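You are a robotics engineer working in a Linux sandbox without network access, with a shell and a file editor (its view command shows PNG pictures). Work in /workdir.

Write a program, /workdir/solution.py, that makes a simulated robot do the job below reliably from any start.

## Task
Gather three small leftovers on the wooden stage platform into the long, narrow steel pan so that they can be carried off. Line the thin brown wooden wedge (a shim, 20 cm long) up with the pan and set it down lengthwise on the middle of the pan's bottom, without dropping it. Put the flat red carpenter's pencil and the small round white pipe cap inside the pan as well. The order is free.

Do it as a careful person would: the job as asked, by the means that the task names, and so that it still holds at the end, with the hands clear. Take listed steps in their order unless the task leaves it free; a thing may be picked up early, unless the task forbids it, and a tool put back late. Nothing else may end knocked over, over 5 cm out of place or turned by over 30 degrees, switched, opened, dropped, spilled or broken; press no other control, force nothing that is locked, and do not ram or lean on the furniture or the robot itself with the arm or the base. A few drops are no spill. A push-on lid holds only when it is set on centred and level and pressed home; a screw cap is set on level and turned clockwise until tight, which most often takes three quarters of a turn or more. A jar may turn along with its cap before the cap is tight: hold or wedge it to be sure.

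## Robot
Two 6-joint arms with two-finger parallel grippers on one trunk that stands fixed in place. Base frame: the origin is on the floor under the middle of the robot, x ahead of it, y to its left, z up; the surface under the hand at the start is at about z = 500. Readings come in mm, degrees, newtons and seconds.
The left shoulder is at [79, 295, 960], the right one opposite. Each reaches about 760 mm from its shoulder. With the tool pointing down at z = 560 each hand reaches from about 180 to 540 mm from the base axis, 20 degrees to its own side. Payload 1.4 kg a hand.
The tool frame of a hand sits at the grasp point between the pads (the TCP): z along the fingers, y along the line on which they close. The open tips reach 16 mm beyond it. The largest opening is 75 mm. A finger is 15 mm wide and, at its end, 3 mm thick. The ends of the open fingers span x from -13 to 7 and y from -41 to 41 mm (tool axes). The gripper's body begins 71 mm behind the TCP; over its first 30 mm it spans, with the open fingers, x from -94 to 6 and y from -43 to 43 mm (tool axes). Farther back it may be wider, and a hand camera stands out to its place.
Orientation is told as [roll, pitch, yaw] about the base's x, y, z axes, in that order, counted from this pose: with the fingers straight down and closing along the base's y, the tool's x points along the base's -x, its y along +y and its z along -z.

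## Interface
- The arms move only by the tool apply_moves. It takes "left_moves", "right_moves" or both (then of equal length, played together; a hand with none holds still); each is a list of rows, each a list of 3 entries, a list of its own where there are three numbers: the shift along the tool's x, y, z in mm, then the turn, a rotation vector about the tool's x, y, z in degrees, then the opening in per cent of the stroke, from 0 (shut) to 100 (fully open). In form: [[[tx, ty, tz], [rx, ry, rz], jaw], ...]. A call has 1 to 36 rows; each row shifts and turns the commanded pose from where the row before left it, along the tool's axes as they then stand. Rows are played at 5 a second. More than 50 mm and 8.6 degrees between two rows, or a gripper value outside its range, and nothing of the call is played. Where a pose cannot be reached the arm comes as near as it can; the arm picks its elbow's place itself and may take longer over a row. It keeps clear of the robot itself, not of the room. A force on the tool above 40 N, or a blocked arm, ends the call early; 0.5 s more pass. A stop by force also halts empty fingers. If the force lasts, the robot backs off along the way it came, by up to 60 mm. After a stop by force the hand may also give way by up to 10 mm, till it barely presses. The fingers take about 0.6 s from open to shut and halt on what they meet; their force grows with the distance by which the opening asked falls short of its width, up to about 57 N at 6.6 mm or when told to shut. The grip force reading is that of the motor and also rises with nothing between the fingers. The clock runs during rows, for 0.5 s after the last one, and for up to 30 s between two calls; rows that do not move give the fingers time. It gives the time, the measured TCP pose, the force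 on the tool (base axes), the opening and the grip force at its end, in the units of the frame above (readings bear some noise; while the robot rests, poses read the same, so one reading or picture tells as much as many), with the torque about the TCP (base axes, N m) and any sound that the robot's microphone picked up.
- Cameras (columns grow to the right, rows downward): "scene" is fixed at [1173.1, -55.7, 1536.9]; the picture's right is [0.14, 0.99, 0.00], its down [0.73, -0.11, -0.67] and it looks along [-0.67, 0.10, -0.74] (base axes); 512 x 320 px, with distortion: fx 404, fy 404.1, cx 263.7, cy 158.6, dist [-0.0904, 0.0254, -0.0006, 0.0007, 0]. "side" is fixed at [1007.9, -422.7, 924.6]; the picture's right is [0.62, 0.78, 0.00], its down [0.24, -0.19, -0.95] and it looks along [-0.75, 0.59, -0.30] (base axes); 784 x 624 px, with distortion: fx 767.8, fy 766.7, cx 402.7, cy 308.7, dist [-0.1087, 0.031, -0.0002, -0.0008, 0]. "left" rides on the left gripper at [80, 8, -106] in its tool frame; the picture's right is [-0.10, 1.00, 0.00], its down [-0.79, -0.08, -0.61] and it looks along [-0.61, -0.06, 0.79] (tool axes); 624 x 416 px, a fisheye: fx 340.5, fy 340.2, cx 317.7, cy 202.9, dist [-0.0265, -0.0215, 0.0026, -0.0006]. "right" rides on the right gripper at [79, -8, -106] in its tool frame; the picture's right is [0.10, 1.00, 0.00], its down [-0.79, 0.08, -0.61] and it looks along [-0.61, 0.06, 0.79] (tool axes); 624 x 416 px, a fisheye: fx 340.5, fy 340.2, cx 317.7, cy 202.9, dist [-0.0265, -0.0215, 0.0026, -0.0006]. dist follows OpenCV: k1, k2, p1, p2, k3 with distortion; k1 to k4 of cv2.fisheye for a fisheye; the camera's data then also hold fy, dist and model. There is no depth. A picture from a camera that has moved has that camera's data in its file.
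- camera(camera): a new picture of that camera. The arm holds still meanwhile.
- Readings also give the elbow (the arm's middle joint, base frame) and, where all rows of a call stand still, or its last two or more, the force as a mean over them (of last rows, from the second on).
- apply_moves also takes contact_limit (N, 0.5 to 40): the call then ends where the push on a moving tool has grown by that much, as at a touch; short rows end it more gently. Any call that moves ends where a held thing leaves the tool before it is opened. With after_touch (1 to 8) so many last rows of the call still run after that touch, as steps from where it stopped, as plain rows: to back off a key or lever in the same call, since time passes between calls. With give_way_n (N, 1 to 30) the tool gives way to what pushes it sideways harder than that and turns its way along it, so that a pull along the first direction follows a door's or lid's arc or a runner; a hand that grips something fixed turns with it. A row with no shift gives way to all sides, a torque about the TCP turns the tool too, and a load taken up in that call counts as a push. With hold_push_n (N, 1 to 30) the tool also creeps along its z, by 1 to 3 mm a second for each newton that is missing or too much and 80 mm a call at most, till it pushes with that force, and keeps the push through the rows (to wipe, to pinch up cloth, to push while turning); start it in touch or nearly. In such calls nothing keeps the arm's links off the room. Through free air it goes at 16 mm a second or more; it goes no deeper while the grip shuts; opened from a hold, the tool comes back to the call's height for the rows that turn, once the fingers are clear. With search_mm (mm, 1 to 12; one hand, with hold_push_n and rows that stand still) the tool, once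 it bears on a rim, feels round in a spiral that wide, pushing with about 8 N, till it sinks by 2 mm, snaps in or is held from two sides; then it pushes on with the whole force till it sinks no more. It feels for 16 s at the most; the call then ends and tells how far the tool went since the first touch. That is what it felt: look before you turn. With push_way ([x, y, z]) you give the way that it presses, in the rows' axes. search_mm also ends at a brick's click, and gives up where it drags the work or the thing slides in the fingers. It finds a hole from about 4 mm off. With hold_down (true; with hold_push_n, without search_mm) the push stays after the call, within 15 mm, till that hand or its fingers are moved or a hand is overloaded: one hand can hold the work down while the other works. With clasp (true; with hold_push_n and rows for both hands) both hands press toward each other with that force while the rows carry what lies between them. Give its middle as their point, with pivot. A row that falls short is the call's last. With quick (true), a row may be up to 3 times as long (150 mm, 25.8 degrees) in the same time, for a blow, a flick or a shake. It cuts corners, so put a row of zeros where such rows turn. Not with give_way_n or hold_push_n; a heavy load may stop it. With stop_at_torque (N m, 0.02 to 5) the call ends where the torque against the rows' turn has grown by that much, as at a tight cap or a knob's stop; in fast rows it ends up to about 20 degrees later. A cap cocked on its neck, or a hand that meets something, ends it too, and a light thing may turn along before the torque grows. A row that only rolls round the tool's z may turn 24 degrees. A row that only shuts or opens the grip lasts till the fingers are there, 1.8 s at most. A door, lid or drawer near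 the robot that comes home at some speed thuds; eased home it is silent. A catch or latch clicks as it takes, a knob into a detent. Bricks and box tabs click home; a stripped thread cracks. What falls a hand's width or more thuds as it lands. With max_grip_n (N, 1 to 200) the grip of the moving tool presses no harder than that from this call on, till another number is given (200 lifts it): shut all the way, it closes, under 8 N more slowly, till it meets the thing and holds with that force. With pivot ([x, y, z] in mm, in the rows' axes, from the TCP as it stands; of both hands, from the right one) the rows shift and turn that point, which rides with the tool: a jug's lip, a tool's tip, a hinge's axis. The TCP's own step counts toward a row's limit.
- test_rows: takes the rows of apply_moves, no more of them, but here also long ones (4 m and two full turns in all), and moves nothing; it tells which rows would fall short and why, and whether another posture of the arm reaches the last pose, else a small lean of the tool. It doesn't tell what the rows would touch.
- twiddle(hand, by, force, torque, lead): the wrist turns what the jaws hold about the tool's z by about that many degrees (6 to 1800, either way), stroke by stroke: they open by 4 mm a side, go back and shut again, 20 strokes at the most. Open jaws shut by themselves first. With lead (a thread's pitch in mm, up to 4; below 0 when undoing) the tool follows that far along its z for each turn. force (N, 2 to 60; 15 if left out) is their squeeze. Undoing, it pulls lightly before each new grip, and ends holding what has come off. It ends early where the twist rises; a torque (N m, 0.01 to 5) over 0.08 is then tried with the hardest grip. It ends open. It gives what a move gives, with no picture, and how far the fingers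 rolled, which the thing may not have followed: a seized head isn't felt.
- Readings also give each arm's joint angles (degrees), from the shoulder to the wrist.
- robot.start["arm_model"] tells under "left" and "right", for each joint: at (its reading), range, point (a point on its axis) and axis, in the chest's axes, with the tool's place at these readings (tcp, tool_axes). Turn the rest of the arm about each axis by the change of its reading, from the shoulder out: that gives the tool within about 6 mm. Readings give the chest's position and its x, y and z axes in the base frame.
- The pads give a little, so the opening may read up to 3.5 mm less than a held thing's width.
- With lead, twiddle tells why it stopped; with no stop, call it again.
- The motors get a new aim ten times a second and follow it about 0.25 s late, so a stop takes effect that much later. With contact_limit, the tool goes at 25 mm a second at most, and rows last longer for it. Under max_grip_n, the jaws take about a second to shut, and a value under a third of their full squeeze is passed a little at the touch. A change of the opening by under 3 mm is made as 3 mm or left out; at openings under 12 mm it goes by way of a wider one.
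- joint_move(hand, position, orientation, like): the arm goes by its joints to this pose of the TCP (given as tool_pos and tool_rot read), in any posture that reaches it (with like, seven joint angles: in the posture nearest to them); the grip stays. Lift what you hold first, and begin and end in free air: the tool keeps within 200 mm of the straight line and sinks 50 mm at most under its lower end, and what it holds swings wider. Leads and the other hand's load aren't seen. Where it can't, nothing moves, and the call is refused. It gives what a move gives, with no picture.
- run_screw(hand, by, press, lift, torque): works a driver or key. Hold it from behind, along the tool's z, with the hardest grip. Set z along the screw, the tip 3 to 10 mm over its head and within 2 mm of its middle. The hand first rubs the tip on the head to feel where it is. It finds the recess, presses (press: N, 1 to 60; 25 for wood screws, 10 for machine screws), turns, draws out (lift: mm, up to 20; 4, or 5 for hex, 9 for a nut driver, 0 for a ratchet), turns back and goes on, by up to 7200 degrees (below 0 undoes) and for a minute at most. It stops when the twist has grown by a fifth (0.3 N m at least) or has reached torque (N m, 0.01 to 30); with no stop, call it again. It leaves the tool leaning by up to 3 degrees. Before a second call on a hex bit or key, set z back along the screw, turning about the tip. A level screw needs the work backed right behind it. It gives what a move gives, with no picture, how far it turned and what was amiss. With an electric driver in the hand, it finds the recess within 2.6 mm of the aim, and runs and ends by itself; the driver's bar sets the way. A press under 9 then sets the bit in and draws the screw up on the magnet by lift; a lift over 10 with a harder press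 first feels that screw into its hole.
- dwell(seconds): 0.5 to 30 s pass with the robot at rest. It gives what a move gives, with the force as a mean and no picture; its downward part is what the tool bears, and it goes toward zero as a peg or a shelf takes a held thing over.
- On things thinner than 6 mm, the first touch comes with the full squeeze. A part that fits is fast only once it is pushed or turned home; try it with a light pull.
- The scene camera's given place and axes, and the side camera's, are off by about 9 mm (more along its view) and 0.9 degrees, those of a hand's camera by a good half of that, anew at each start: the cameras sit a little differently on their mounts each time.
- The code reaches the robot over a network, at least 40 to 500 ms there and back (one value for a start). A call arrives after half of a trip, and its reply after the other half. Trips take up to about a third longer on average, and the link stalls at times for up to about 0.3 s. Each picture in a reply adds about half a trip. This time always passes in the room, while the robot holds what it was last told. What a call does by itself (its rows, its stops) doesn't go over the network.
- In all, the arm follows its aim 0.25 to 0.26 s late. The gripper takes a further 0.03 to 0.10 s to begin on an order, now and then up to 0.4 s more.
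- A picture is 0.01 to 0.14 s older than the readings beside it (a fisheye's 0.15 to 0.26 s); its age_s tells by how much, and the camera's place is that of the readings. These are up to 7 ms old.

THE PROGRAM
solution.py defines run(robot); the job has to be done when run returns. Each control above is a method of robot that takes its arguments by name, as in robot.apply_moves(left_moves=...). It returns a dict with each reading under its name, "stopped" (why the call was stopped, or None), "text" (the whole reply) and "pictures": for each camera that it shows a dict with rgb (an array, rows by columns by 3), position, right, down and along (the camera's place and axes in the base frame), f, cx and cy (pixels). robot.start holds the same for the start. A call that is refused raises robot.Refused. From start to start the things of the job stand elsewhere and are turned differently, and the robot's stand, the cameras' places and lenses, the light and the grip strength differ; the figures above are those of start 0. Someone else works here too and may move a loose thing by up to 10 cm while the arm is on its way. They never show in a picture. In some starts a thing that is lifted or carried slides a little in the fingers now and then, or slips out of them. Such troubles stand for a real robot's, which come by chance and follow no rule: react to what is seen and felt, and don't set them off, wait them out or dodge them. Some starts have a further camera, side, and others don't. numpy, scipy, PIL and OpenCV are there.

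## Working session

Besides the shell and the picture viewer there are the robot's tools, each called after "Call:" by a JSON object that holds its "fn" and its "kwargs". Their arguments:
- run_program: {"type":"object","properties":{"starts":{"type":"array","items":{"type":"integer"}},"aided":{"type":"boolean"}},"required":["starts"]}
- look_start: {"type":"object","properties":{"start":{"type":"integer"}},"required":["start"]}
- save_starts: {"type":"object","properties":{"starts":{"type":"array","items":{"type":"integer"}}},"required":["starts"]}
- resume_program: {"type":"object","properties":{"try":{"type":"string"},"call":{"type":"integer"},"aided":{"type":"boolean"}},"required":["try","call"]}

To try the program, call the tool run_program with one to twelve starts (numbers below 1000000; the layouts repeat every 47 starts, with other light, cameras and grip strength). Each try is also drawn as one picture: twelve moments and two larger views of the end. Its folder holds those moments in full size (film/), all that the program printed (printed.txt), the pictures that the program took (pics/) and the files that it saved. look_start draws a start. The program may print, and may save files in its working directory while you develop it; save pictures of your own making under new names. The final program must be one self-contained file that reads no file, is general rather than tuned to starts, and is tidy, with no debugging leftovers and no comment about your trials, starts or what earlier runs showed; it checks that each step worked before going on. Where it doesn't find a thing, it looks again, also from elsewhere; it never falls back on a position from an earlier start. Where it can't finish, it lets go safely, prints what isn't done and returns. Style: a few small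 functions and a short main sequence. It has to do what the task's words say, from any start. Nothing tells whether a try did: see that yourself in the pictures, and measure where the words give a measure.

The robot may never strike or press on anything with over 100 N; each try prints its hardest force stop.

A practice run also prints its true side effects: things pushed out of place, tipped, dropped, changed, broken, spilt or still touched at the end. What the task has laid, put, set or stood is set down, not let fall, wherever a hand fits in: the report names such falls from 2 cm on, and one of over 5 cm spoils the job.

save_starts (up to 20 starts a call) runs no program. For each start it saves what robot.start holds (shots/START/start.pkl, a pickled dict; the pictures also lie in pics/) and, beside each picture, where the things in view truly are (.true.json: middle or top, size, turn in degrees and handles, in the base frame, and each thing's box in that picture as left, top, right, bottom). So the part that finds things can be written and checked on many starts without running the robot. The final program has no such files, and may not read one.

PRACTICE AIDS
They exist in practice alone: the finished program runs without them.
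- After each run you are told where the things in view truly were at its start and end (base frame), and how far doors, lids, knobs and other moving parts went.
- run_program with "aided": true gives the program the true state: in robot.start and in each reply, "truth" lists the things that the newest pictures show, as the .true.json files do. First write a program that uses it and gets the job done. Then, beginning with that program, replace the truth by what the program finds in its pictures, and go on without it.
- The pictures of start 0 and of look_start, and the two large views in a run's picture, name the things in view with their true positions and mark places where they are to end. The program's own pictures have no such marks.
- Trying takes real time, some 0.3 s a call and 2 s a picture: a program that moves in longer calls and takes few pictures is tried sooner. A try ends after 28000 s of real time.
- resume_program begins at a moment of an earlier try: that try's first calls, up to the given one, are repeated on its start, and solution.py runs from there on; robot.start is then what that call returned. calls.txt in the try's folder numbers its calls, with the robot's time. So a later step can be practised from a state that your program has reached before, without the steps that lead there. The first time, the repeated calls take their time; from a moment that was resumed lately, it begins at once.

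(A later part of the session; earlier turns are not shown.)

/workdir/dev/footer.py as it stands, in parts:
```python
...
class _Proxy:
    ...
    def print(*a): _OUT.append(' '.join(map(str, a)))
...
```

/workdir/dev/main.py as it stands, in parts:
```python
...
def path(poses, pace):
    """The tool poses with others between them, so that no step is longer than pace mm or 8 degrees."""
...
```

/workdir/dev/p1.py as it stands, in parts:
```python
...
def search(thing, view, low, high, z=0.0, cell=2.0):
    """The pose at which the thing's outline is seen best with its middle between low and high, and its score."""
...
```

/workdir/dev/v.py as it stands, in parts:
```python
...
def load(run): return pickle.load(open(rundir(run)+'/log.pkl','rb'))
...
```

Call:
{"fn": "run_program", "kwargs": {"starts": [37,46,24,16,1,7,0,2,3,5,6,8], "aided": true}}

```text
start 37: the program ran to its end; ended at 399 s after 190 calls; force stops 0; side effects: none; picture: runs/022_start37/film.png
truly, at the start (base frame, mm): cedar shim middle [549.0, 23.0, 504.0], turned -26.0 degrees; mud pan top [483.0, 167.0, 504.0], turned 175.0 degrees; carpenter pencil middle [486.0, -144.0, 504.0], turned 2.0 degrees; mud pan middle [483.0, 167.0, 539.0], turned 175.0 degrees; pipe cap middle [568.0, -78.0, 518.0], turned -93.0 degrees; drink cup lid middle [450.0, 350.0, 663.0], turned 160.0 degrees; iced drink cup middle [450.0, 350.0, 580.0], turned 160.0 degrees
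truly, at the end (base frame, mm): cedar shim middle [493.0, 168.0, 508.0], turned -5.0 degrees; mud pan top [483.0, 167.0, 504.0], turned 175.0 degrees; carpenter pencil middle [518.0, 165.0, 514.0], turned 175.0 degrees; mud pan middle [483.0, 167.0, 539.0], turned 175.0 degrees; pipe cap middle [390.0, 180.0, 524.0], turned 24.0 degrees; drink cup lid middle [450.0, 350.0, 663.0], turned 160.0 degrees; iced drink cup middle [450.0, 350.0, 580.0], turned 160.0 degrees; nail box middle [460.0, 550.0, 535.0], turned -163.0 degrees
bring: the shim has been moved
END calls 190 real 578 cpu 47 shim seen [37.6 -0.1] 0.4 true [-9.9 -1.9  8. ] 0.0

start 46: the program ran to its end; ended at 367 s after 190 calls; force stops 0; side effects: none; picture: runs/022_start46/film.png
truly, at the start (base frame, mm): cedar shim middle [344.0, -25.0, 504.0], turned -147.0 degrees; mud pan top [351.0, 163.0, 504.0], turned 173.0 degrees; carpenter pencil middle [370.0, -141.0, 504.0], turned 2.0 degrees; mud pan middle [351.0, 163.0, 539.0], turned 173.0 degrees; pipe cap middle [501.0, -27.0, 518.0], turned 1.0 degrees; drink cup lid middle [350.0, 350.0, 663.0], turned 160.0 degrees; iced drink cup middle [350.0, 350.0, 580.0], turned 160.0 degrees; baseboard offcut middle [630.0, 200.0, 506.0], turned 177.0 degrees
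truly, at the end (base frame, mm): cedar shim middle [353.0, 164.0, 508.0], turned 173.0 degrees; mud pan top [351.0, 163.0, 504.0], turned 173.0 degrees; carpenter pencil middle [309.0, 169.0, 515.0], turned 174.0 degrees; mud pan middle [351.0, 163.0, 539.0], turned 173.0 degrees; pipe cap middle [435.0, 155.0, 525.0], turned -96.0 degrees; drink cup lid middle [350.0, 350.0, 663.0], turned 160.0 degrees; iced drink cup middle [350.0, 350.0, 580.0], turned 160.0 degrees; nail box middle [360.0, 550.0, 535.0], turned -163.0 degrees
bring: the pencil is not where it was
END calls 190 real 543 cpu 46 shim seen [-41.8   0.6] -0.4 true [-1.9 -1.2  8. ] 0.0

start 24: the program ran to its end; ended at 376 s after 190 calls; force stops 0; side effects: none; picture: runs/022_start24/film.png
truly, at the start (base frame, mm): cedar shim middle [413.0, 87.0, 504.0], turned 4.0 degrees; mud pan top [480.0, 180.0, 504.0], turned 180.0 degrees; carpenter pencil middle [388.0, -146.0, 504.0], turned 24.0 degrees; mud pan middle [480.0, 180.0, 539.0], turned 180.0 degrees; pipe cap middle [546.0, -162.0, 518.0], turned 48.0 degrees; drink cup lid middle [400.0, 350.0, 663.0], turned 160.0 degrees; iced drink cup middle [400.0, 350.0, 580.0], turned 160.0 degrees; nail box middle [410.0, 550.0, 535.0], turned -163.0 degrees
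truly, at the end (base frame, mm): cedar shim middle [492.0, 178.0, 508.0], turned 0.0 degrees; mud pan top [480.0, 180.0, 504.0], turned 180.0 degrees; carpenter pencil middle [519.0, 181.0, 514.0], turned 180.0 degrees; mud pan middle [480.0, 180.0, 539.0], turned 180.0 degrees; pipe cap middle [398.0, 179.0, 524.0], turned 111.0 degrees; drink cup lid middle [400.0, 350.0, 663.0], turned 160.0 degrees; iced drink cup middle [400.0, 350.0, 580.0], turned 160.0 degrees; nail box middle [410.0, 550.0, 535.0], turned -163.0 degrees
bring: the shim is not where it was
END calls 190 real 558 cpu 46 shim seen [52.9 -2.3] -0.2 true [-12.   2.   8.] 0.0

start 16: the program ran to its end; ended at 402 s after 206 calls; force stops 0; side effects: none; picture: runs/022_start16/film.png
truly, at the start (base frame, mm): cedar shim middle [497.0, 23.0, 504.0], turned 3.0 degrees; mud pan top [420.0, 119.0, 504.0], turned 180.0 degrees; carpenter pencil middle [367.0, -187.0, 504.0], turned -30.0 degrees; mud pan middle [420.0, 119.0, 539.0], turned 180.0 degrees; pipe cap middle [654.0, -14.0, 518.0], turned 109.0 degrees; drink cup lid middle [400.0, 300.0, 663.0], turned 160.0 degrees; iced drink cup middle [400.0, 300.0, 580.0], turned 160.0 degrees
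truly, at the end (base frame, mm): cedar shim middle [425.0, 101.0, 504.0], turned 0.0 degrees; mud pan top [462.0, 199.0, 504.0], turned 177.0 degrees; carpenter pencil middle [367.0, -187.0, 504.0], turned -30.0 degrees; mud pan middle [462.0, 199.0, 539.0], turned 177.0 degrees; pipe cap middle [654.0, -14.0, 518.0], turned 109.0 degrees; drink cup lid middle [400.0, 300.0, 663.0], turned 160.0 degrees; iced drink cup middle [400.0, 300.0, 580.0], turned 160.0 degrees; nail box middle [410.0, 500.0, 535.0], turned -163.0 degrees
set_down: the pan is not where it was
survey: the pan is not seen
survey: the pan is not seen
survey: the pan is not seen
survey: the pan is not seen
survey: the pan is not seen
survey: the pan is not seen
survey: the pan is not seen
survey: the pan is not seen
survey: the pan is not seen
survey: the pan is not seen
survey: the pan is not seen
survey: the pan is not seen
survey: the pan is not seen
survey: the pan is not seen
survey: the pan is not seen
survey: the pan is not seen
survey: the pan is not seen
survey: the pan is not seen
survey: the pan is not seen
survey: the pan is not seen
survey: the pan is not seen
Not done: the cap is not at its place in the pan.
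Not done: the pencil is not at its place in the pan.
END calls 206 real 569 cpu 45 shim seen [ 0. -0.] 0.0 true [31.8 99.8  4. ] 3.0

start 1: the program ran to its end; ended at 317 s after 174 calls; force stops 0; side effects: none; picture: runs/022_start1/film.png
truly, at the start (base frame, mm): cedar shim middle [574.0, -6.0, 504.0], turned -6.0 degrees; mud pan top [519.0, 112.0, 504.0], turned -3.0 degrees; carpenter pencil middle [430.0, -178.0, 504.0], turned -137.0 degrees; mud pan middle [519.0, 112.0, 539.0], turned -3.0 degrees; pipe cap middle [606.0, -153.0, 518.0], turned -139.0 degrees; drink cup lid middle [450.0, 300.0, 663.0], turned 160.0 degrees; iced drink cup middle [450.0, 300.0, 580.0], turned 160.0 degrees
truly, at the end (base frame, mm): cedar shim middle [533.0, 113.0, 508.0], turned -3.0 degrees; mud pan top [518.0, 114.0, 504.0], turned -4.0 degrees; carpenter pencil middle [560.0, 111.0, 514.0], turned 175.0 degrees; mud pan middle [518.0, 114.0, 539.0], turned -4.0 degrees; pipe cap middle [432.0, 122.0, 524.0], turned -64.0 degrees; drink cup lid middle [450.0, 300.0, 663.0], turned 160.0 degrees; iced drink cup middle [450.0, 300.0, 580.0], turned 160.0 degrees; nail box middle [460.0, 500.0, 535.0], turned -163.0 degrees
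END calls 174 real 490 cpu 41 shim seen [45.2 -0.6] 0.5 true [15.  0.  8.] 1.0

start 7: the program ran to its end; ended at 424 s after 239 calls; force stops 0; side effects: none; picture: runs/022_start7/film.png
truly, at the start (base frame, mm): cedar shim middle [499.0, -68.0, 504.0], turned -76.0 degrees; mud pan top [530.0, 130.0, 504.0], turned 180.0 degrees; carpenter pencil middle [585.0, -220.0, 504.0], turned 159.0 degrees; mud pan middle [530.0, 130.0, 539.0], turned 180.0 degrees; pipe cap middle [586.0, -3.0, 518.0], turned -178.0 degrees; drink cup lid middle [450.0, 300.0, 663.0], turned 160.0 degrees; iced drink cup middle [450.0, 300.0, 580.0], turned 160.0 degrees
truly, at the end (base frame, mm): cedar shim middle [546.0, 129.0, 508.0], turned 0.0 degrees; mud pan top [530.0, 130.0, 504.0], turned -180.0 degrees; carpenter pencil middle [571.0, 130.0, 514.0], turned 179.0 degrees; mud pan middle [530.0, 130.0, 539.0], turned -180.0 degrees; pipe cap middle [445.0, 131.0, 524.0], turned -69.0 degrees; drink cup lid middle [450.0, 300.0, 663.0], turned 160.0 degrees; iced drink cup middle [450.0, 300.0, 580.0], turned 160.0 degrees; nail box middle [460.0, 500.0, 535.0], turned -163.0 degrees
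END calls 239 real 636 cpu 56 shim seen [47.8 -0.7] 0.0 true [-16.   1.   8.] 0.0

start 0: the program ran to its end; ended at 390 s after 206 calls; force stops 0; side effects: none; picture: runs/022_start0/film.png
truly, at the start (base frame, mm): cedar shim middle [495.0, 29.0, 504.0], turned 6.0 degrees; mud pan top [480.0, 180.0, 504.0], turned 180.0 degrees; carpenter pencil middle [363.0, -109.0, 504.0], turned -121.0 degrees; mud pan middle [480.0, 180.0, 539.0], turned 180.0 degrees; pipe cap middle [511.0, -70.0, 518.0], turned -171.0 degrees; drink cup lid middle [400.0, 350.0, 663.0], turned 160.0 degrees; iced drink cup middle [400.0, 350.0, 580.0], turned 160.0 degrees; baseboard offcut middle [680.0, 200.0, 506.0], turned 177.0 degrees
truly, at the end (base frame, mm): cedar shim middle [488.0, 181.0, 508.0], turned -1.0 degrees; mud pan top [480.0, 181.0, 504.0], turned 180.0 degrees; carpenter pencil middle [534.0, 181.0, 515.0], turned -1.0 degrees; mud pan middle [480.0, 181.0, 539.0], turned 180.0 degrees; pipe cap middle [390.0, 184.0, 524.0], turned -65.0 degrees; drink cup lid middle [400.0, 350.0, 663.0], turned 160.0 degrees; iced drink cup middle [400.0, 350.0, 580.0], turned 160.0 degrees; nail box middle [410.0, 550.0, 535.0], turned -163.0 degrees
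END calls 206 real 590 cpu 49 shim seen [41.2 -1.5] -0.6 true [-8.  0.  8.] -1.0

start 2: the program ran to its end; ended at 464 s after 248 calls; force stops 0; side effects: none; picture: runs/022_start2/film.png
truly, at the start (base frame, mm): cedar shim middle [352.0, -4.0, 504.0], turned -101.0 degrees; mud pan top [443.0, 195.0, 504.0], turned -173.0 degrees; carpenter pencil middle [476.0, -167.0, 504.0], turned 168.0 degrees; mud pan middle [443.0, 195.0, 539.0], turned -173.0 degrees; pipe cap middle [593.0, 71.0, 518.0], turned -78.0 degrees; drink cup lid middle [400.0, 350.0, 663.0], turned 160.0 degrees; iced drink cup middle [400.0, 350.0, 580.0], turned 160.0 degrees; nail box middle [410.0, 550.0, 535.0], turned -163.0 degrees
truly, at the end (base frame, mm): cedar shim middle [443.0, 196.0, 508.0], turned 7.0 degrees; mud pan top [443.0, 196.0, 504.0], turned -172.0 degrees; carpenter pencil middle [423.0, 197.0, 513.0], turned 7.0 degrees; mud pan middle [443.0, 196.0, 539.0], turned -172.0 degrees; pipe cap middle [532.0, 210.0, 531.0], turned -125.0 degrees; drink cup lid middle [400.0, 350.0, 663.0], turned 160.0 degrees; iced drink cup middle [400.0, 350.0, 580.0], turned 160.0 degrees; nail box middle [410.0, 550.0, 535.0], turned -163.0 degrees
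bring: the shim has been moved
bring: the shim has been moved
bring: the shim is out of reach
END calls 248 real 686 cpu 66 shim seen [-3.1 18. ] -0.2 true [0. 0. 8.] -1.0

start 3: the program ran to its end; ended at 279 s after 141 calls; force stops 0; side effects: none; picture: runs/022_start3/film.png
truly, at the start (base frame, mm): cedar shim middle [469.0, -12.0, 504.0], turned -6.0 degrees; mud pan top [430.0, 130.0, 504.0], turned 180.0 degrees; carpenter pencil middle [403.0, -191.0, 504.0], turned 132.0 degrees; mud pan middle [430.0, 130.0, 539.0], turned 180.0 degrees; pipe cap middle [540.0, -108.0, 518.0], turned 77.0 degrees; drink cup lid middle [350.0, 300.0, 663.0], turned 160.0 degrees; iced drink cup middle [350.0, 300.0, 580.0], turned 160.0 degrees; baseboard offcut middle [630.0, 150.0, 506.0], turned 177.0 degrees
truly, at the end (base frame, mm): cedar shim middle [439.0, 130.0, 508.0], turned 0.0 degrees; mud pan top [430.0, 130.0, 504.0], turned 180.0 degrees; carpenter pencil middle [481.0, 131.0, 515.0], turned -1.0 degrees; mud pan middle [430.0, 130.0, 539.0], turned 180.0 degrees; pipe cap middle [340.0, 133.0, 524.0], turned 168.0 degrees; drink cup lid middle [350.0, 300.0, 663.0], turned 160.0 degrees; iced drink cup middle [350.0, 300.0, 580.0], turned 160.0 degrees; nail box middle [360.0, 500.0, 535.0], turned -163.0 degrees
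truly, parts that move: battery lamp battery latch turns from 0 (shut) to 50 (open) degrees: 0 at the start, 0 to 0 on the way, 0 at the end
END calls 141 real 420 cpu 35 shim seen [41.3 -2.6] 0.5 true [-9.  0.  8.] 0.0

start 5: the program ran to its end; ended at 369 s after 190 calls; force stops 0; side effects: none; picture: runs/022_start5/film.png
truly, at the start (base frame, mm): cedar shim middle [404.0, 110.0, 504.0], turned 171.0 degrees; mud pan top [378.0, 227.0, 504.0], turned 178.0 degrees; carpenter pencil middle [472.0, -118.0, 504.0], turned 38.0 degrees; mud pan middle [378.0, 227.0, 539.0], turned 178.0 degrees; pipe cap middle [600.0, 42.0, 518.0], turned -126.0 degrees; drink cup lid middle [350.0, 400.0, 663.0], turned 160.0 degrees; iced drink cup middle [350.0, 400.0, 580.0], turned 160.0 degrees; baseboard offcut middle [630.0, 250.0, 506.0], turned 177.0 degrees; nail box middle [360.0, 600.0, 535.0], turned -163.0 degrees
truly, at the end (base frame, mm): cedar shim middle [380.0, 224.0, 508.0], turned 178.0 degrees; mud pan top [378.0, 226.0, 504.0], turned 178.0 degrees; carpenter pencil middle [335.0, 227.0, 515.0], turned 179.0 degrees; mud pan middle [378.0, 226.0, 539.0], turned 178.0 degrees; pipe cap middle [458.0, 224.0, 525.0], turned -2.0 degrees; drink cup lid middle [350.0, 400.0, 663.0], turned 160.0 degrees; iced drink cup middle [350.0, 400.0, 580.0], turned 160.0 degrees; nail box middle [360.0, 600.0, 535.0], turned -163.0 degrees
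truly, parts that move: battery lamp battery latch turns from 0 (shut) to 50 (open) degrees: 0 at the start, 0 to 0 on the way, 0 at the end; battery lamp power button slides from 0 (shut) to 4 (open) mm: -0 at the start, -0 to -0 on the way, -0 at the end
bring: the shim is not where it was
END calls 190 real 557 cpu 47 shim seen [-46.3  -2.6] -0.0 true [-2.1  1.9  8. ] 0.0

start 6: the program ran to its end; ended at 359 s after 173 calls; force stops 0; side effects: none; picture: runs/022_start6/film.png
truly, at the start (base frame, mm): cedar shim middle [532.0, 78.0, 504.0], turned -171.0 degrees; mud pan top [429.0, 215.0, 504.0], turned -2.0 degrees; carpenter pencil middle [471.0, -49.0, 504.0], turned -128.0 degrees; mud pan middle [429.0, 215.0, 539.0], turned -2.0 degrees; pipe cap middle [593.0, -24.0, 518.0], turned -168.0 degrees; drink cup lid middle [400.0, 400.0, 663.0], turned 160.0 degrees; iced drink cup middle [400.0, 400.0, 580.0], turned 160.0 degrees
truly, at the end (base frame, mm): cedar shim middle [434.0, 214.0, 508.0], turned 177.0 degrees; mud pan top [429.0, 215.0, 504.0], turned -2.0 degrees; carpenter pencil middle [406.0, 214.0, 514.0], turned -2.0 degrees; mud pan middle [429.0, 215.0, 539.0], turned -2.0 degrees; pipe cap middle [516.0, 212.0, 525.0], turned 62.0 degrees; drink cup lid middle [400.0, 400.0, 663.0], turned 160.0 degrees; iced drink cup middle [400.0, 400.0, 580.0], turned 160.0 degrees; nail box middle [410.0, 600.0, 535.0], turned -163.0 degrees
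truly, parts that move: battery lamp battery latch turns from 0 (shut) to 50 (open) degrees: 0 at the start, 0 to 0 on the way, 0 at the end
END calls 173 real 529 cpu 40 shim seen [-37.8  -2.6] 1.1 true [ 5.  -0.8  8. ] -1.0

start 8: the program ran to its end; ended at 392 s after 196 calls; force stops 0; side effects: none; picture: runs/022_start8/film.png
truly, at the start (base frame, mm): cedar shim middle [379.0, 11.0, 504.0], turned -84.0 degrees; mud pan top [530.0, 180.0, 504.0], turned 180.0 degrees; carpenter pencil middle [577.0, -56.0, 504.0], turned -164.0 degrees; mud pan middle [530.0, 180.0, 539.0], turned 180.0 degrees; pipe cap middle [620.0, -176.0, 518.0], turned -136.0 degrees; drink cup lid middle [450.0, 350.0, 663.0], turned 160.0 degrees; iced drink cup middle [450.0, 350.0, 580.0], turned 160.0 degrees
truly, at the end (base frame, mm): cedar shim middle [541.0, 180.0, 508.0], turned -1.0 degrees; mud pan top [530.0, 180.0, 504.0], turned 180.0 degrees; carpenter pencil middle [585.0, 180.0, 515.0], turned -1.0 degrees; mud pan middle [530.0, 180.0, 539.0], turned 180.0 degrees; pipe cap middle [438.0, 182.0, 524.0], turned -22.0 degrees; drink cup lid middle [450.0, 350.0, 663.0], turned 160.0 degrees; iced drink cup middle [450.0, 350.0, 580.0], turned 160.0 degrees; nail box middle [460.0, 550.0, 535.0], turned -163.0 degrees
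bring: the fingers missed the shim
END calls 196 real 574 cpu 48 shim seen [40.9 -0.1] -0.1 true [-11.   0.   8.] -1.0
```

```bash
cd /workdir; cat dev/e3.py; python dev/e3.py 'runs/022_*'; grep -h "shim seen" runs/022_start{7,1,24,8,37}/out.txt | uniq | sed -E 's/ +/ /g' | cut -c1-70 | head -24; grep -v "^ *\[.*\] to \|look" runs/022_start2/out.txt | grep "PLAN\|bring\|shim" | sed -E 's/ +/ /g' | cut -c1-120
```

```text
"""error chain of the shim"""
import sys,glob,re
for d in sorted(glob.glob(sys.argv[1])):
    L=open(d+'/out.txt').read().split('\n'); o=''
    f=lambda s:' '.join(f'{float(x):5.1f}' for x in s.split())
    on=False
    for l in L:
        m=re.search(r'find shim.*err \[([^\]]*)\]',l)
        if m: sv=f(m[1])
        if l.startswith('PLAN'):
            on=l.startswith('PLAN shim') and l.endswith('via []')
            if on: o=f'{d[7:8]+d[14:]:4s} t{re.search(r"tool .([^]]*)",l)[1].split()[4][:3]:3s} sv {sv}'
        if on:
            m=re.search(r'follow (shim|pan).*err \[([^\]]*)\]',l)
            if m: o+=f' |{m[1][0]} {f(m[2])}'
            m=re.search(r'held shim true-est \[([^\]]*)\]',l)
            if m: o+=f' |h {f(m[1])}'
            m=re.search(r'low feel miss \[([^\]]*)\]',l)
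            if m and '|p' in o: o+=f' |m {f(m[1])}'
            m=re.search(r'shim seen \[([^\]]*)\].*true \[([^\]]*)\]',l)
            if m: print(o,'| seen',f(m[1]),'true',f(m[2])[:11]); on=False
20   t-20 sv  -1.6   1.2 |s  -3.1  -2.4 |s   8.4  -1.7 |h   3.4   1.3  -2.2 |p  -1.6   0.8 |m   7.9  -1.0   3.8 | seen  13.1  -0.1 true -12.0   0.0
20   t-10 sv   1.2   1.5 |s  -1.3  -0.9 |s   3.9  -0.2 |h   1.0  -0.5  -1.9 |p  -1.1  -0.9 |m   3.8  -0.7   2.9 | seen   7.5   0.7 true  -7.0  -1.0
21   t-20 sv  -1.3   0.4 |s  -3.7  -2.0 |s   5.8  -2.3 |h   3.9   2.8  -1.4 |p   0.7  -1.8 |m   4.6  -2.0   3.0 | seen   8.9  -0.8 true   9.0  -0.4
216  t-20 sv  -1.3  -0.4 |s  -2.8  -3.5 |s  -1.3  -3.3 |h   4.9   2.6   0.6 |p  41.8  94.9 |h   8.5  -2.3  -2.6 |h   7.5   0.0  -1.9 |h   4.9   2.7  -0.3 |p  41.4  93.9 |m  -0.3  -1.8  -1.7 | seen   0.0  -0.0 true  31.8  99.8
22   t-5. sv   0.7   1.4 |s   2.1   3.6 |s   6.1   3.1 |h  22.8  16.0  -1.6 |p   6.2  16.2 |m   2.8  -0.5   3.8 | seen  24.1  22.6 true -20.7  -4.5
22   t-5. sv   1.7  -7.3 |s   0.8  -4.8 |s   2.0  -2.2 |h   1.1   1.2  -2.9 |p  -0.4  -0.4 |m   1.5  -0.8   4.5 | seen  -0.8  -6.9 true  -1.0   0.1
224  t-10 sv  -1.7   0.5 |s  -2.9   1.3 |s   6.9   1.9 |h   2.8  -2.9  -2.2 |p  -0.0  -2.7 |m   2.8  -1.2   3.2 | seen   6.8  -1.2 true  -6.0   2.0
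23   t-20 sv   1.8  -0.3 |s  -2.6  -0.9 |s   9.1   0.2 |h   2.1  -0.0  -2.2 |p  -2.6   0.2 |m   1.8  -1.0   3.3 | seen   8.1  -0.2 true  -8.0   0.0
237  t-10 sv  -1.5   1.5 |s  -1.5  -1.6 |s   4.8  -0.9 |h   4.2  -2.2  -1.5 |p  -0.5  -1.5 |m   2.1  -0.6   4.2 | seen   6.2   0.3 true  -4.8  -2.4
246  t-5. sv  -0.7  -2.5 |s   1.8  -1.0 |s   1.4  -1.7 |h   3.2  -3.7  -2.5 |p  -0.1  -3.1 |m   0.3  -0.7   4.4 | seen   4.0   0.3 true  -4.0  -0.5
25   t-10 sv   1.4  -1.3 |s   1.5  -1.8 |s   2.7  -2.8 |h   2.4  -5.8  -1.0 |p  -0.8  -5.3 |m  -0.2  -0.6   2.9 | seen   1.4  -2.8 true  -3.1   1.9
26   t-20 sv   1.3   0.3 |s   2.2  -1.6 |s   2.8  -2.3 |h   3.4  -3.0  -2.6 |p   1.4   2.3 |m   2.7  -0.2   3.4 | seen   8.7  -0.8 true  10.0  -0.7
27   t-15 sv   0.5  -1.2 |s  -4.0  -1.4 |s   2.4  -1.2 |h   8.1  -4.8  -0.5 |p  -0.4  -3.6 |m   3.6  -2.3   1.4 | seen  13.8  -1.8 true -13.0   1.0
27   t-10 sv   2.7   3.5 |s  -2.7   2.0 |s  -2.2   1.4 |h   3.6  -2.0  -0.6 |p  -2.5  -1.5 |m   4.6  -2.4   2.1 | seen  10.5  -1.7 true -10.0   1.0
28   t-20 sv  -1.8  -2.5 |s  -4.7  -0.5 |s  -4.6  -0.3 |h   2.7  -3.6  -2.8 |p  -0.6  -3.7 |m   6.0  -1.7   5.2 | seen   9.0  -1.1 true  -8.0   1.0
 shim seen [13.8 -1.8] -1.1 true [-13. 1. 8.] -1.0
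 shim seen [10.5 -1.7] -0.3 true [-10. 1. 8.] 0.0
 shim seen [10.6 -1.5] -0.1 true [-10. 1. 8.] 0.0
 shim seen [41.7 -1.5] -0.1 true [-10. 1. 8.] 0.0
 shim seen [41.5 -1.5] 0.0 true [-10. 1. 8.] 0.0
 shim seen [47.8 -0.7] 0.0 true [-16. 1. 8.] 0.0
END calls 239 real 636 cpu 56 shim seen [47.8 -0.7] 0.0 true [-16. 1. 
 shim seen [ 8.9 -0.8] 0.8 true [ 9. -0.4 8. ] 1.0
 shim seen [38.1 0.4] 0.1 true [ 9. -0.4 8. ] 1.0
 shim seen [38.3 -0.9] 0.7 true [ 9. -0.4 8. ] 1.0
 shim seen [45.2 -0.6] 0.5 true [15. 0. 8.] 1.0
END calls 174 real 490 cpu 41 shim seen [45.2 -0.6] 0.5 true [15. 0. 8
 shim seen [ 6.8 -1.2] 0.2 true [-6. 2. 8.] 0.0
 shim seen [ 6.7 -1.2] 0.1 true [-6. 2. 8.] 0.0
 shim seen [46.7 -1.5] 0.1 true [-6. 2. 8.] 0.0
 shim seen [45.4 -1.5] 0.0 true [-6. 2. 8.] 0.0
 shim seen [52.9 -2.3] -0.2 true [-12. 2. 8.] 0.0
END calls 190 real 558 cpu 46 shim seen [52.9 -2.3] -0.2 true [-12. 2.
 shim seen [ 9. -1.1] -0.2 true [-8. 1. 8.] 0.0
 shim seen [ 9.3 -0.7] -0.2 true [-8. 1. 8.] 0.0
 shim seen [39. -0.8] -0.3 true [-8. 1. 8.] 0.0
 shim seen [38.9 -0.9] -0.2 true [-8. 1. 8.] 0.0
 shim seen [40.9 -0.1] -0.1 true [-11. 0. 8.] -1.0
END calls 196 real 574 cpu 48 shim seen [40.9 -0.1] -0.1 true [-11. 0.
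 [9] find shim [ 52.5 212.5] y82 sc 0.37 err [2.7 4.3] 3.0 tz 4
PLAN shim sto left tool [ 47.6 215. 16.1 0. -5. -100.9] grip [-0.7 0. 16.1] via []
 [12] follow shim d [0.4 8.3] -0.3 sc 0.41 err [2.3 7.3] -0.2 tz 4
 [17] follow shim d [-0.2 -0.1] -0.3 sc 0.42 err [2.1 7.2] -0.5 tz 4
 [17] find shim [ 45. 162.5] y78 sc 0.50 err [53.2 6.5] -1.0 tz 4
bring: the shim has been moved
 [26] find shim [ 52.5 212.5] y82 sc 0.39 err [2.7 4.3] 3.0 tz 4
PLAN shim sto left tool [ 47.6 214.9 16.1 0. -5. -100.9] grip [-0.7 0. 16.1] via []
 [29] follow shim d [0.4 8.4] -0.6 sc 0.38 err [2.4 7.5] -0.4 tz 4
 [34] follow shim d [-1.1 -0.1] -0.2 sc 0.40 err [1.4 7.4] -0.6 tz 4
 [34] find shim [ 45. 162.5] y78 sc 0.52 err [53.2 6.5] -1.0 tz 4
bring: the shim has been moved
 [43] find shim [ 50. 215.] y80 sc 0.45 err [0.7 1.4] 1.0 tz 4
PLAN shim sto left tool [ 47.5 215. 16.1 0. -5. -101.1] grip [-0.7 0. 16.1] via []
 [46] follow shim d [0.1 4.7] 0.8 sc 0.43 err [2.1 3.6] 0.7 tz 4
 [51] follow shim d [ 4. -0.6] 0.2 sc 0.42 err [6.1 3.1] 0.8 tz 4
 [51] find shim [ 50. 200.] y80 sc 0.51 err [15.5 4.3] 1.0 tz 4
 [59] held shim true-est [22.8 16. -1.6] -2.1 {'tilt': 4, 'foot_top_z': [630.0, 646.0]}
 [76] find shim [160. 407.5] y8 sc 0.61 err [ -1.8 -14.4] 0.0 tz 8
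 shim seen [24.1 22.6] 0.8 true [-20.7 -4.5 8. ] 1.0
PLAN none shim stowings
bring: the shim is out of reach
 [84] find shim [162.5 415. ] y8 sc 0.73 err [ 1.7 -7.3] 0.0 tz 8
 shim seen [20.4 -3.5] 1.1 true [-20.7 -4.5 8. ] 1.0
PLAN shim sto left tool [200.2 416.4 20.1 0. -5. 7.9] grip [39.3 0. 16.1] via []
 [87] follow shim d [0.8 6.4] 0.2 sc 0.78 err [ 0.8 -4.8] 0.1 tz 8
 [92] follow shim d [1.2 2.6] 0.0 sc 0.75 err [ 2. -2.2] 0.2 tz 8
 [92] find shim [197.5 425. ] y8 sc 0.47 err [37.8 -2.3] 0.0 tz 8
 [100] held shim true-est [ 1.1 1.2 -2.9] -0.3 {'tilt': 1, 'foot_top_z': [618.0, 630.0]}
 [117] find shim [142.5 412.5] y8 sc 0.69 err [ 1.3 -3.7] 1.0 tz 8
 shim seen [-0.8 -6.9] -0.8 true [-1. 0.1 8. ] -1.0
PLAN cap sto left tool [286.4 284.6 28.2 0. -40. -10. ] grip [-5.1 0. 28.2] via [array([ 60., 120., 0.])]
 [149] find shim [142.5 412.5] y8 sc 0.79 err [ 1.3 -3.7] 1.0 tz 8
 shim seen [ 1.3 -0.8] -0.5 true [-1. 0.1 8. ] -1.0
PLAN cap sto left tool [ 50.2 131. 29.5 0. -20. 30. ] grip [-2.7 0. 29.5] via []
 [181] find shim [100. 402.5] y8 sc 0.38 err [-41.1 -8.6] 1.0 tz 8
 shim seen [5.4 9.7] -2.8 true [0. 0. 8.] -1.0
PLAN pencil sto right tool [179.9 50.7 16.1 -0. -5. -12.4] grip [-0.7 0. 16.1] via [array([ 60., 200., 60.])]
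 [214] find shim [100. 410.] y8 sc 0.56 err [-40.2 -1.1] 1.0 tz 8
 shim seen [-42.8 -0.6] -1.0 true [0. 0. 8.] -1.0
PLAN pencil sto left tool [ 63.4 200.1 15.7 0. 0. -119.8] grip [ 0. 0. 15.7] via []
 [247] find shim [137.5 415. ] y6 sc 0.61 err [-2.4 -0.7] -1.0 tz 8
 shim seen [-3.1 18. ] -0.2 true [0. 0. 8.] -1.0
 shim seen [-3.1 18. ] -0.2 true [0. 0. 8.] -1.0
END calls 248 real 686 cpu 66 shim seen [-3.1 18. ] -0.2 true [0. 0. 8.] -1.0
```

```bash
cd /workdir; grep "look left" runs/022_start2/out.txt | head -16 | sed -E 's/ +/ /g; s/ t [0-9.]+$//'; python dev/v.py 3 .8 2:7,9,12,17,51,59,74,76,247
```

```text
[7] look left at [122.5 371.5 346.1 0.3 9.6 -87.5] st [ -0.7 -0.4 -0.4 0.6 -1.6 1.4 304.9 -182.9 499.6]
[9] look left at [ 49.7 400.2 337.2 0.8 9.9 -1.5] st [ -0.8 -0.6 -0.3 0.4 -1.6 0.8 306.3 -180.6 499.7]
[12] look left at [ 61.5 274.8 130.5 0.5 -4.4 -100.1] st [ -1.4 -0.4 0.1 0.8 -1.3 0.2 305.7 -178.8 500. ]
[17] look left at [ 56.8 212.4 56.6 0.3 -5.1 -101.4] st [ -1.6 -0.3 0.3 0.8 -1.2 -0.1 305.6 -178.1 500. ]
[24] look left at [108.4 351.7 338.5 1.1 11. -88.5] st [ -1.8 -0.5 -0.2 0.8 -1.5 0.2 306.1 -178.4 500. ]
[26] look left at [ 36.6 358.7 325.5 1.2 9.4 -1.2] st [ -1.5 -0.5 -0.3 0.6 -1.5 0.1 306.1 -178.1 500. ]
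[29] look left at [ 60.3 270.9 131.5 0.7 -4.8 -100.6] st [ -1.6 -0.3 -0.1 0.9 -1.4 -0. 305.9 -178.4 499.9]
[34] look left at [ 55.4 213.8 56.2 -0.2 -4.7 -101.5] st [ -1.6 -0.2 0.1 1. -1.3 -0.1 305.9 -178.5 499.9]
[41] look left at [124.1 432.4 327.9 1.2 11.2 -88.3] st [ -1.7 -0.5 -0.4 1. -1.3 0.2 306. -179. 499.8]
[43] look left at [ 54.1 451.6 311.6 2.3 9.2 -0.5] st [ -2.6 -0. -0.4 0.5 0.1 -0.2 306.5 -181.7 500.7]
[46] look left at [ 51.2 276.6 132.9 -0.1 -4.3 -100.1] st [ -2.3 -0.5 1.6 0.5 0.7 0.6 304.5 -183.9 500.4]
[51] look left at [ 49.6 214.8 54.6 0.1 -4.6 -100.4] st [ -2.1 -0.2 2. 0.4 1. 0.7 304.7 -184.4 500.1]
[59] look left at [147.5 374.5 153.4 -2.4 -6.2 6.4] st [ -2.7 -1.2 2.2 -0.4 -0.6 -0.6 305.2 -186.6 499.6]
[74] look left at [115.4 428.2 327.6 0.5 11.1 -89.8] st [ -2.8 -1.4 1.9 -0.6 -0.6 -0.7 305.4 -186.6 499.5]
[76] look left at [ 55.4 445.3 313.4 0.8 9.4 -0.8] st [ -3.3 -1.3 1.6 -0.9 -0.3 -1.2 305.4 -188.2 499.9]
[82] look left at [114.1 390.2 343.3 -0.4 10.8 -89.6] st [ -3.2 -1.5 1.8 -0.3 -0.7 -1.1 305.3 -189. 500.2]Traceback (most recent call last):
  File "/workdir/dev/v.py", line 36, in <module>
    r,ns=x.split(':'); K=looks(r); ims+=[draw(K[n],f'{r[-6:]}/{n}') for n in (map(int,ns.split(',')) if ns else K)]
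                                         ~~~~^^^^^^^^^^^^^^^^^^^^^^
  File "/workdir/dev/v.py", line 25, in draw
    v=view_of(L); o=v.rgb.copy(); m=np.uint8(np.isnan(v.log[...,0])); cv2.drawContours(o,cv2.findContours(m,0,1)[0],-1,(255,0,255),1)
  File "/workdir/dev/v.py", line 12, in view_of
    seen=inv(L['load'][1]@L['mount']); v.hide(carry(seen,TH[L['load'][0]].silhouette(inv(seen)[:3,3])))
                                                         ^^^^^^^^^^^^^^^^^^^^^^^^^^^
AttributeError: 'Thing' object has no attribute 'silhouette'
```

View /tmp/m.png

```text
The path /tmp/m.png does not exist. Please provide a valid path.
```

```bash
cd /workdir; sed -i "s/TH\[L\['load'\]\[0\]\].silhouette(inv(seen)\[:3,3\])/silhouette(TH[L['load'][0]].corners,inv(seen)[:3,3])/" dev/v.py; python dev/v.py 3 .8 2:7,9,12,17,43,46,59,74,76
```

```text
(no output)
```

View /tmp/m.png

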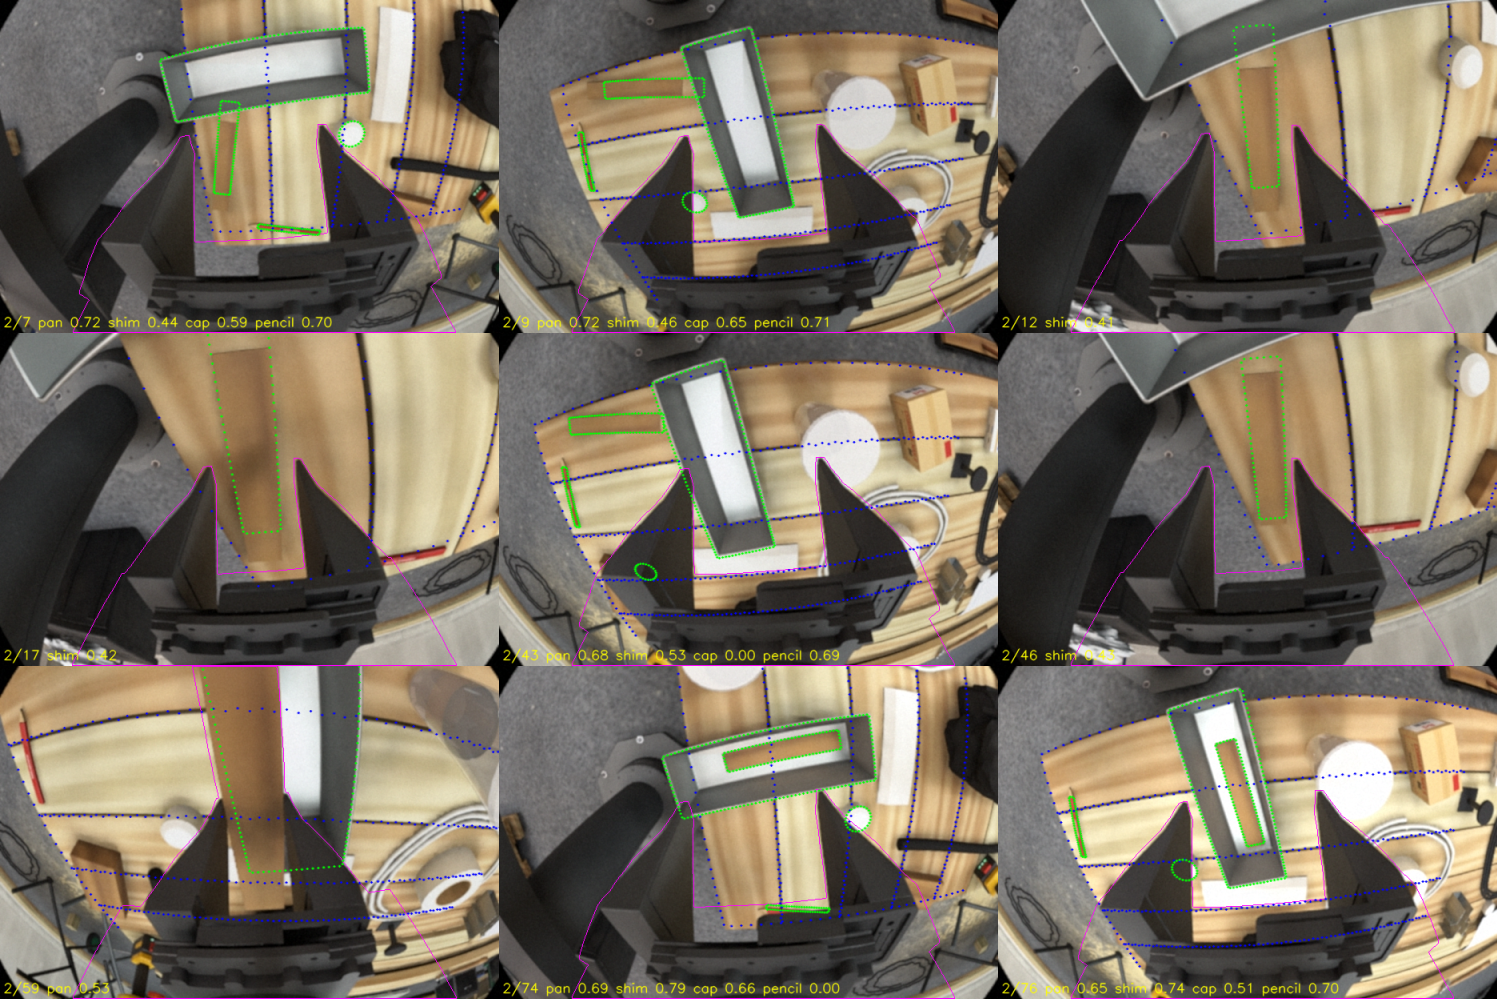

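```bash
cd /workdir; cat > dev/e7.py <<'E'
import sys,glob,pickle,re; sys.path[:0]=['dev','.']
import numpy as np
np.set_printoptions(precision=0,suppress=True,linewidth=200)
from main import *
o=[]
for d in sorted(sum((glob.glob(g) for g in sys.argv[1:]),[])):
    st,c,LOG=pickle.load(open(d+'/log.pkl','rb'))
    m=re.search(r'\[1\] to \[(.*?)\]',open(d+'/out.txt').read()); p=np.array(m[1].split(),float); c0=np.array([280,-340])-p[:2]
    R=[e[3]['state'][6:8]-c[:2] for e in LOG if e[0]=='look' and e[2]=='right']; L=[e[3]['state'][6:8]-c[:2] for e in LOG if e[0]=='look' and e[2]=='left']
    f=lambda v:f'{v[0]:3.0f},{v[1]:3.0f}'
    o.append(f'{d[6:8]}/{d[14:]:3s} i{f(c0-c[:2])} R{f(R[0])}>{f(R[-1])} L{f(L[0])}>{f(L[-1])}')
for i in range(0,len(o),2): print(' | '.join(o[i:i+2]))
E
python dev/e7.py 'runs/016_*' 'runs/018_*' 'runs/022_*'; cat dev/s1.py | head -20
```

```text
16/16  i  7, -2 R -1,  5> -7, -4 L 20, -3> 22,  2 | 16/25  i  5,  0 R 13,  1> 10,  3 L -8, -5> -6,  1
16/26  i  3,-22 R -2, -1> -9,  0 L -0,-11> -2, -1 | 16/27  i -1,  2 R -9, -3>-22, 11 L -2,  1>  0,  1
16/28  i-11,  2 R  5,  3>  6, -3 L 10, -6> 10, -3 | 16/29  i  7,  2 R  2,  6> -0, -0 L 16, -4> 18, -2
16/30  i  1, 20 R-10,  1>-14,  2 L  0,  1>  1,  3 | 16/31  i-21,-12 R-10,  4>-10,  3 L -2,-12>  4, -1
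16/32  i -3, -4 R -7,  0>-11, -2 L  3, -8>  7,  2 | 16/33  i 23, 26 R -0,  8> -2,  2 L-15, -1>-15, -4
16/34  i-21, 24 R -6,  8> -3,  3 L -5,  7> -4, -6 | 16/35  i  1,  8 R -4,  5> -6,  1 L -6, -1> -9, -2
18/33  i 23, 26 R  0,  8> -2,  4 L-15, -0>-17, -3 | 18/34  i-21, 24 R -5,  7>-10,  3 L -5,  8> -5, -5
18/36  i  1,  2 R 11, -5>  6,  1 L 10, -8> 14, -0 | 18/37  i-19, -4 R -0,  9>  7, -2 L 15, -5> 22,  0
18/38  i 15,  0 R  8, -3>  6, -2 L -4, 24> -9,  0 | 18/39  i 17, 12 R  6, 12> 11,  4 L 14, -1> 13, -1
18/40  i  1,  6 R  1,  4>  1, -4 L 10,  1>  9, -4 | 18/41  i 13, -4 R  2,  5> -1, -3 L  2, -6>  3, -0
18/42  i -9,-24 R -4, -5> -5, -5 L-11, -8> -9, -1 | 18/43  i-17, -8 R  9,  7> 12,  1 L  3, -6> 11,  0
18/44  i  1,-12 R 16, -3> 17, -3 L -6,-10> -3, -3 | 18/45  i 19, 16 R  6,  5>  3, -2 L  1, 26> -0,  7
22/0   i  7,  8 R -2,  3> -6,  1 L  4,  3>  4,  0 | 22/1   i-25, -8 R -9, -2>-13,  4 L  3, -7>  6,  3
22/16  i  7, -2 R -2,  6> -2, -2 L 20, -4> 22,  6 | 22/2   i  7, 20 R -4,  5> -4, -2 L  2, 37>  1, 15
22/24  i 19,-10 R 12,  1> 10, -1 L  4, -1>  3, -1 | 22/3   i -9, -8 R  3, -0> -2, -4 L -6, -4>  1, -0
22/37  i-19, -4 R -0,  9>  5, -0 L 16, -4> 21, -2 | 22/46  i 21,  8 R 11, -1>  5, -1 L  4, -1>  5,  1
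22/5   i-27,-18 R -5, -2> -3, -4 L 20, -7> 19,  1 | 22/6   i  7, -6 R 11, -1>  4,  4 L -7, -8> -5, -1
22/7   i -1, -8 R  4,  1>  3,  2 L-13, -9> -9,  1 | 22/8   i-13,-16 R -7, -3>-11,  1 L -4, -9> -0,  4
import sys; sys.path[:0]=['dev']
from v import *
np.set_printoptions(precision=0,suppress=True,linewidth=250)
for r in sys.argv[1:]:
    st,c,LOG=load(r); K=looks(r); print(r,c)
    for side in('left','right'):
        print('  ',side[0],' '.join(f"{n}:{(L['state'][6:]-c)[0]:.0f},{(L['state'][6:]-c)[1]:.0f}|{abs(L['state'][:6]).max():.0f}" for n,L in K.items() if L['side']==side)[:230])
```

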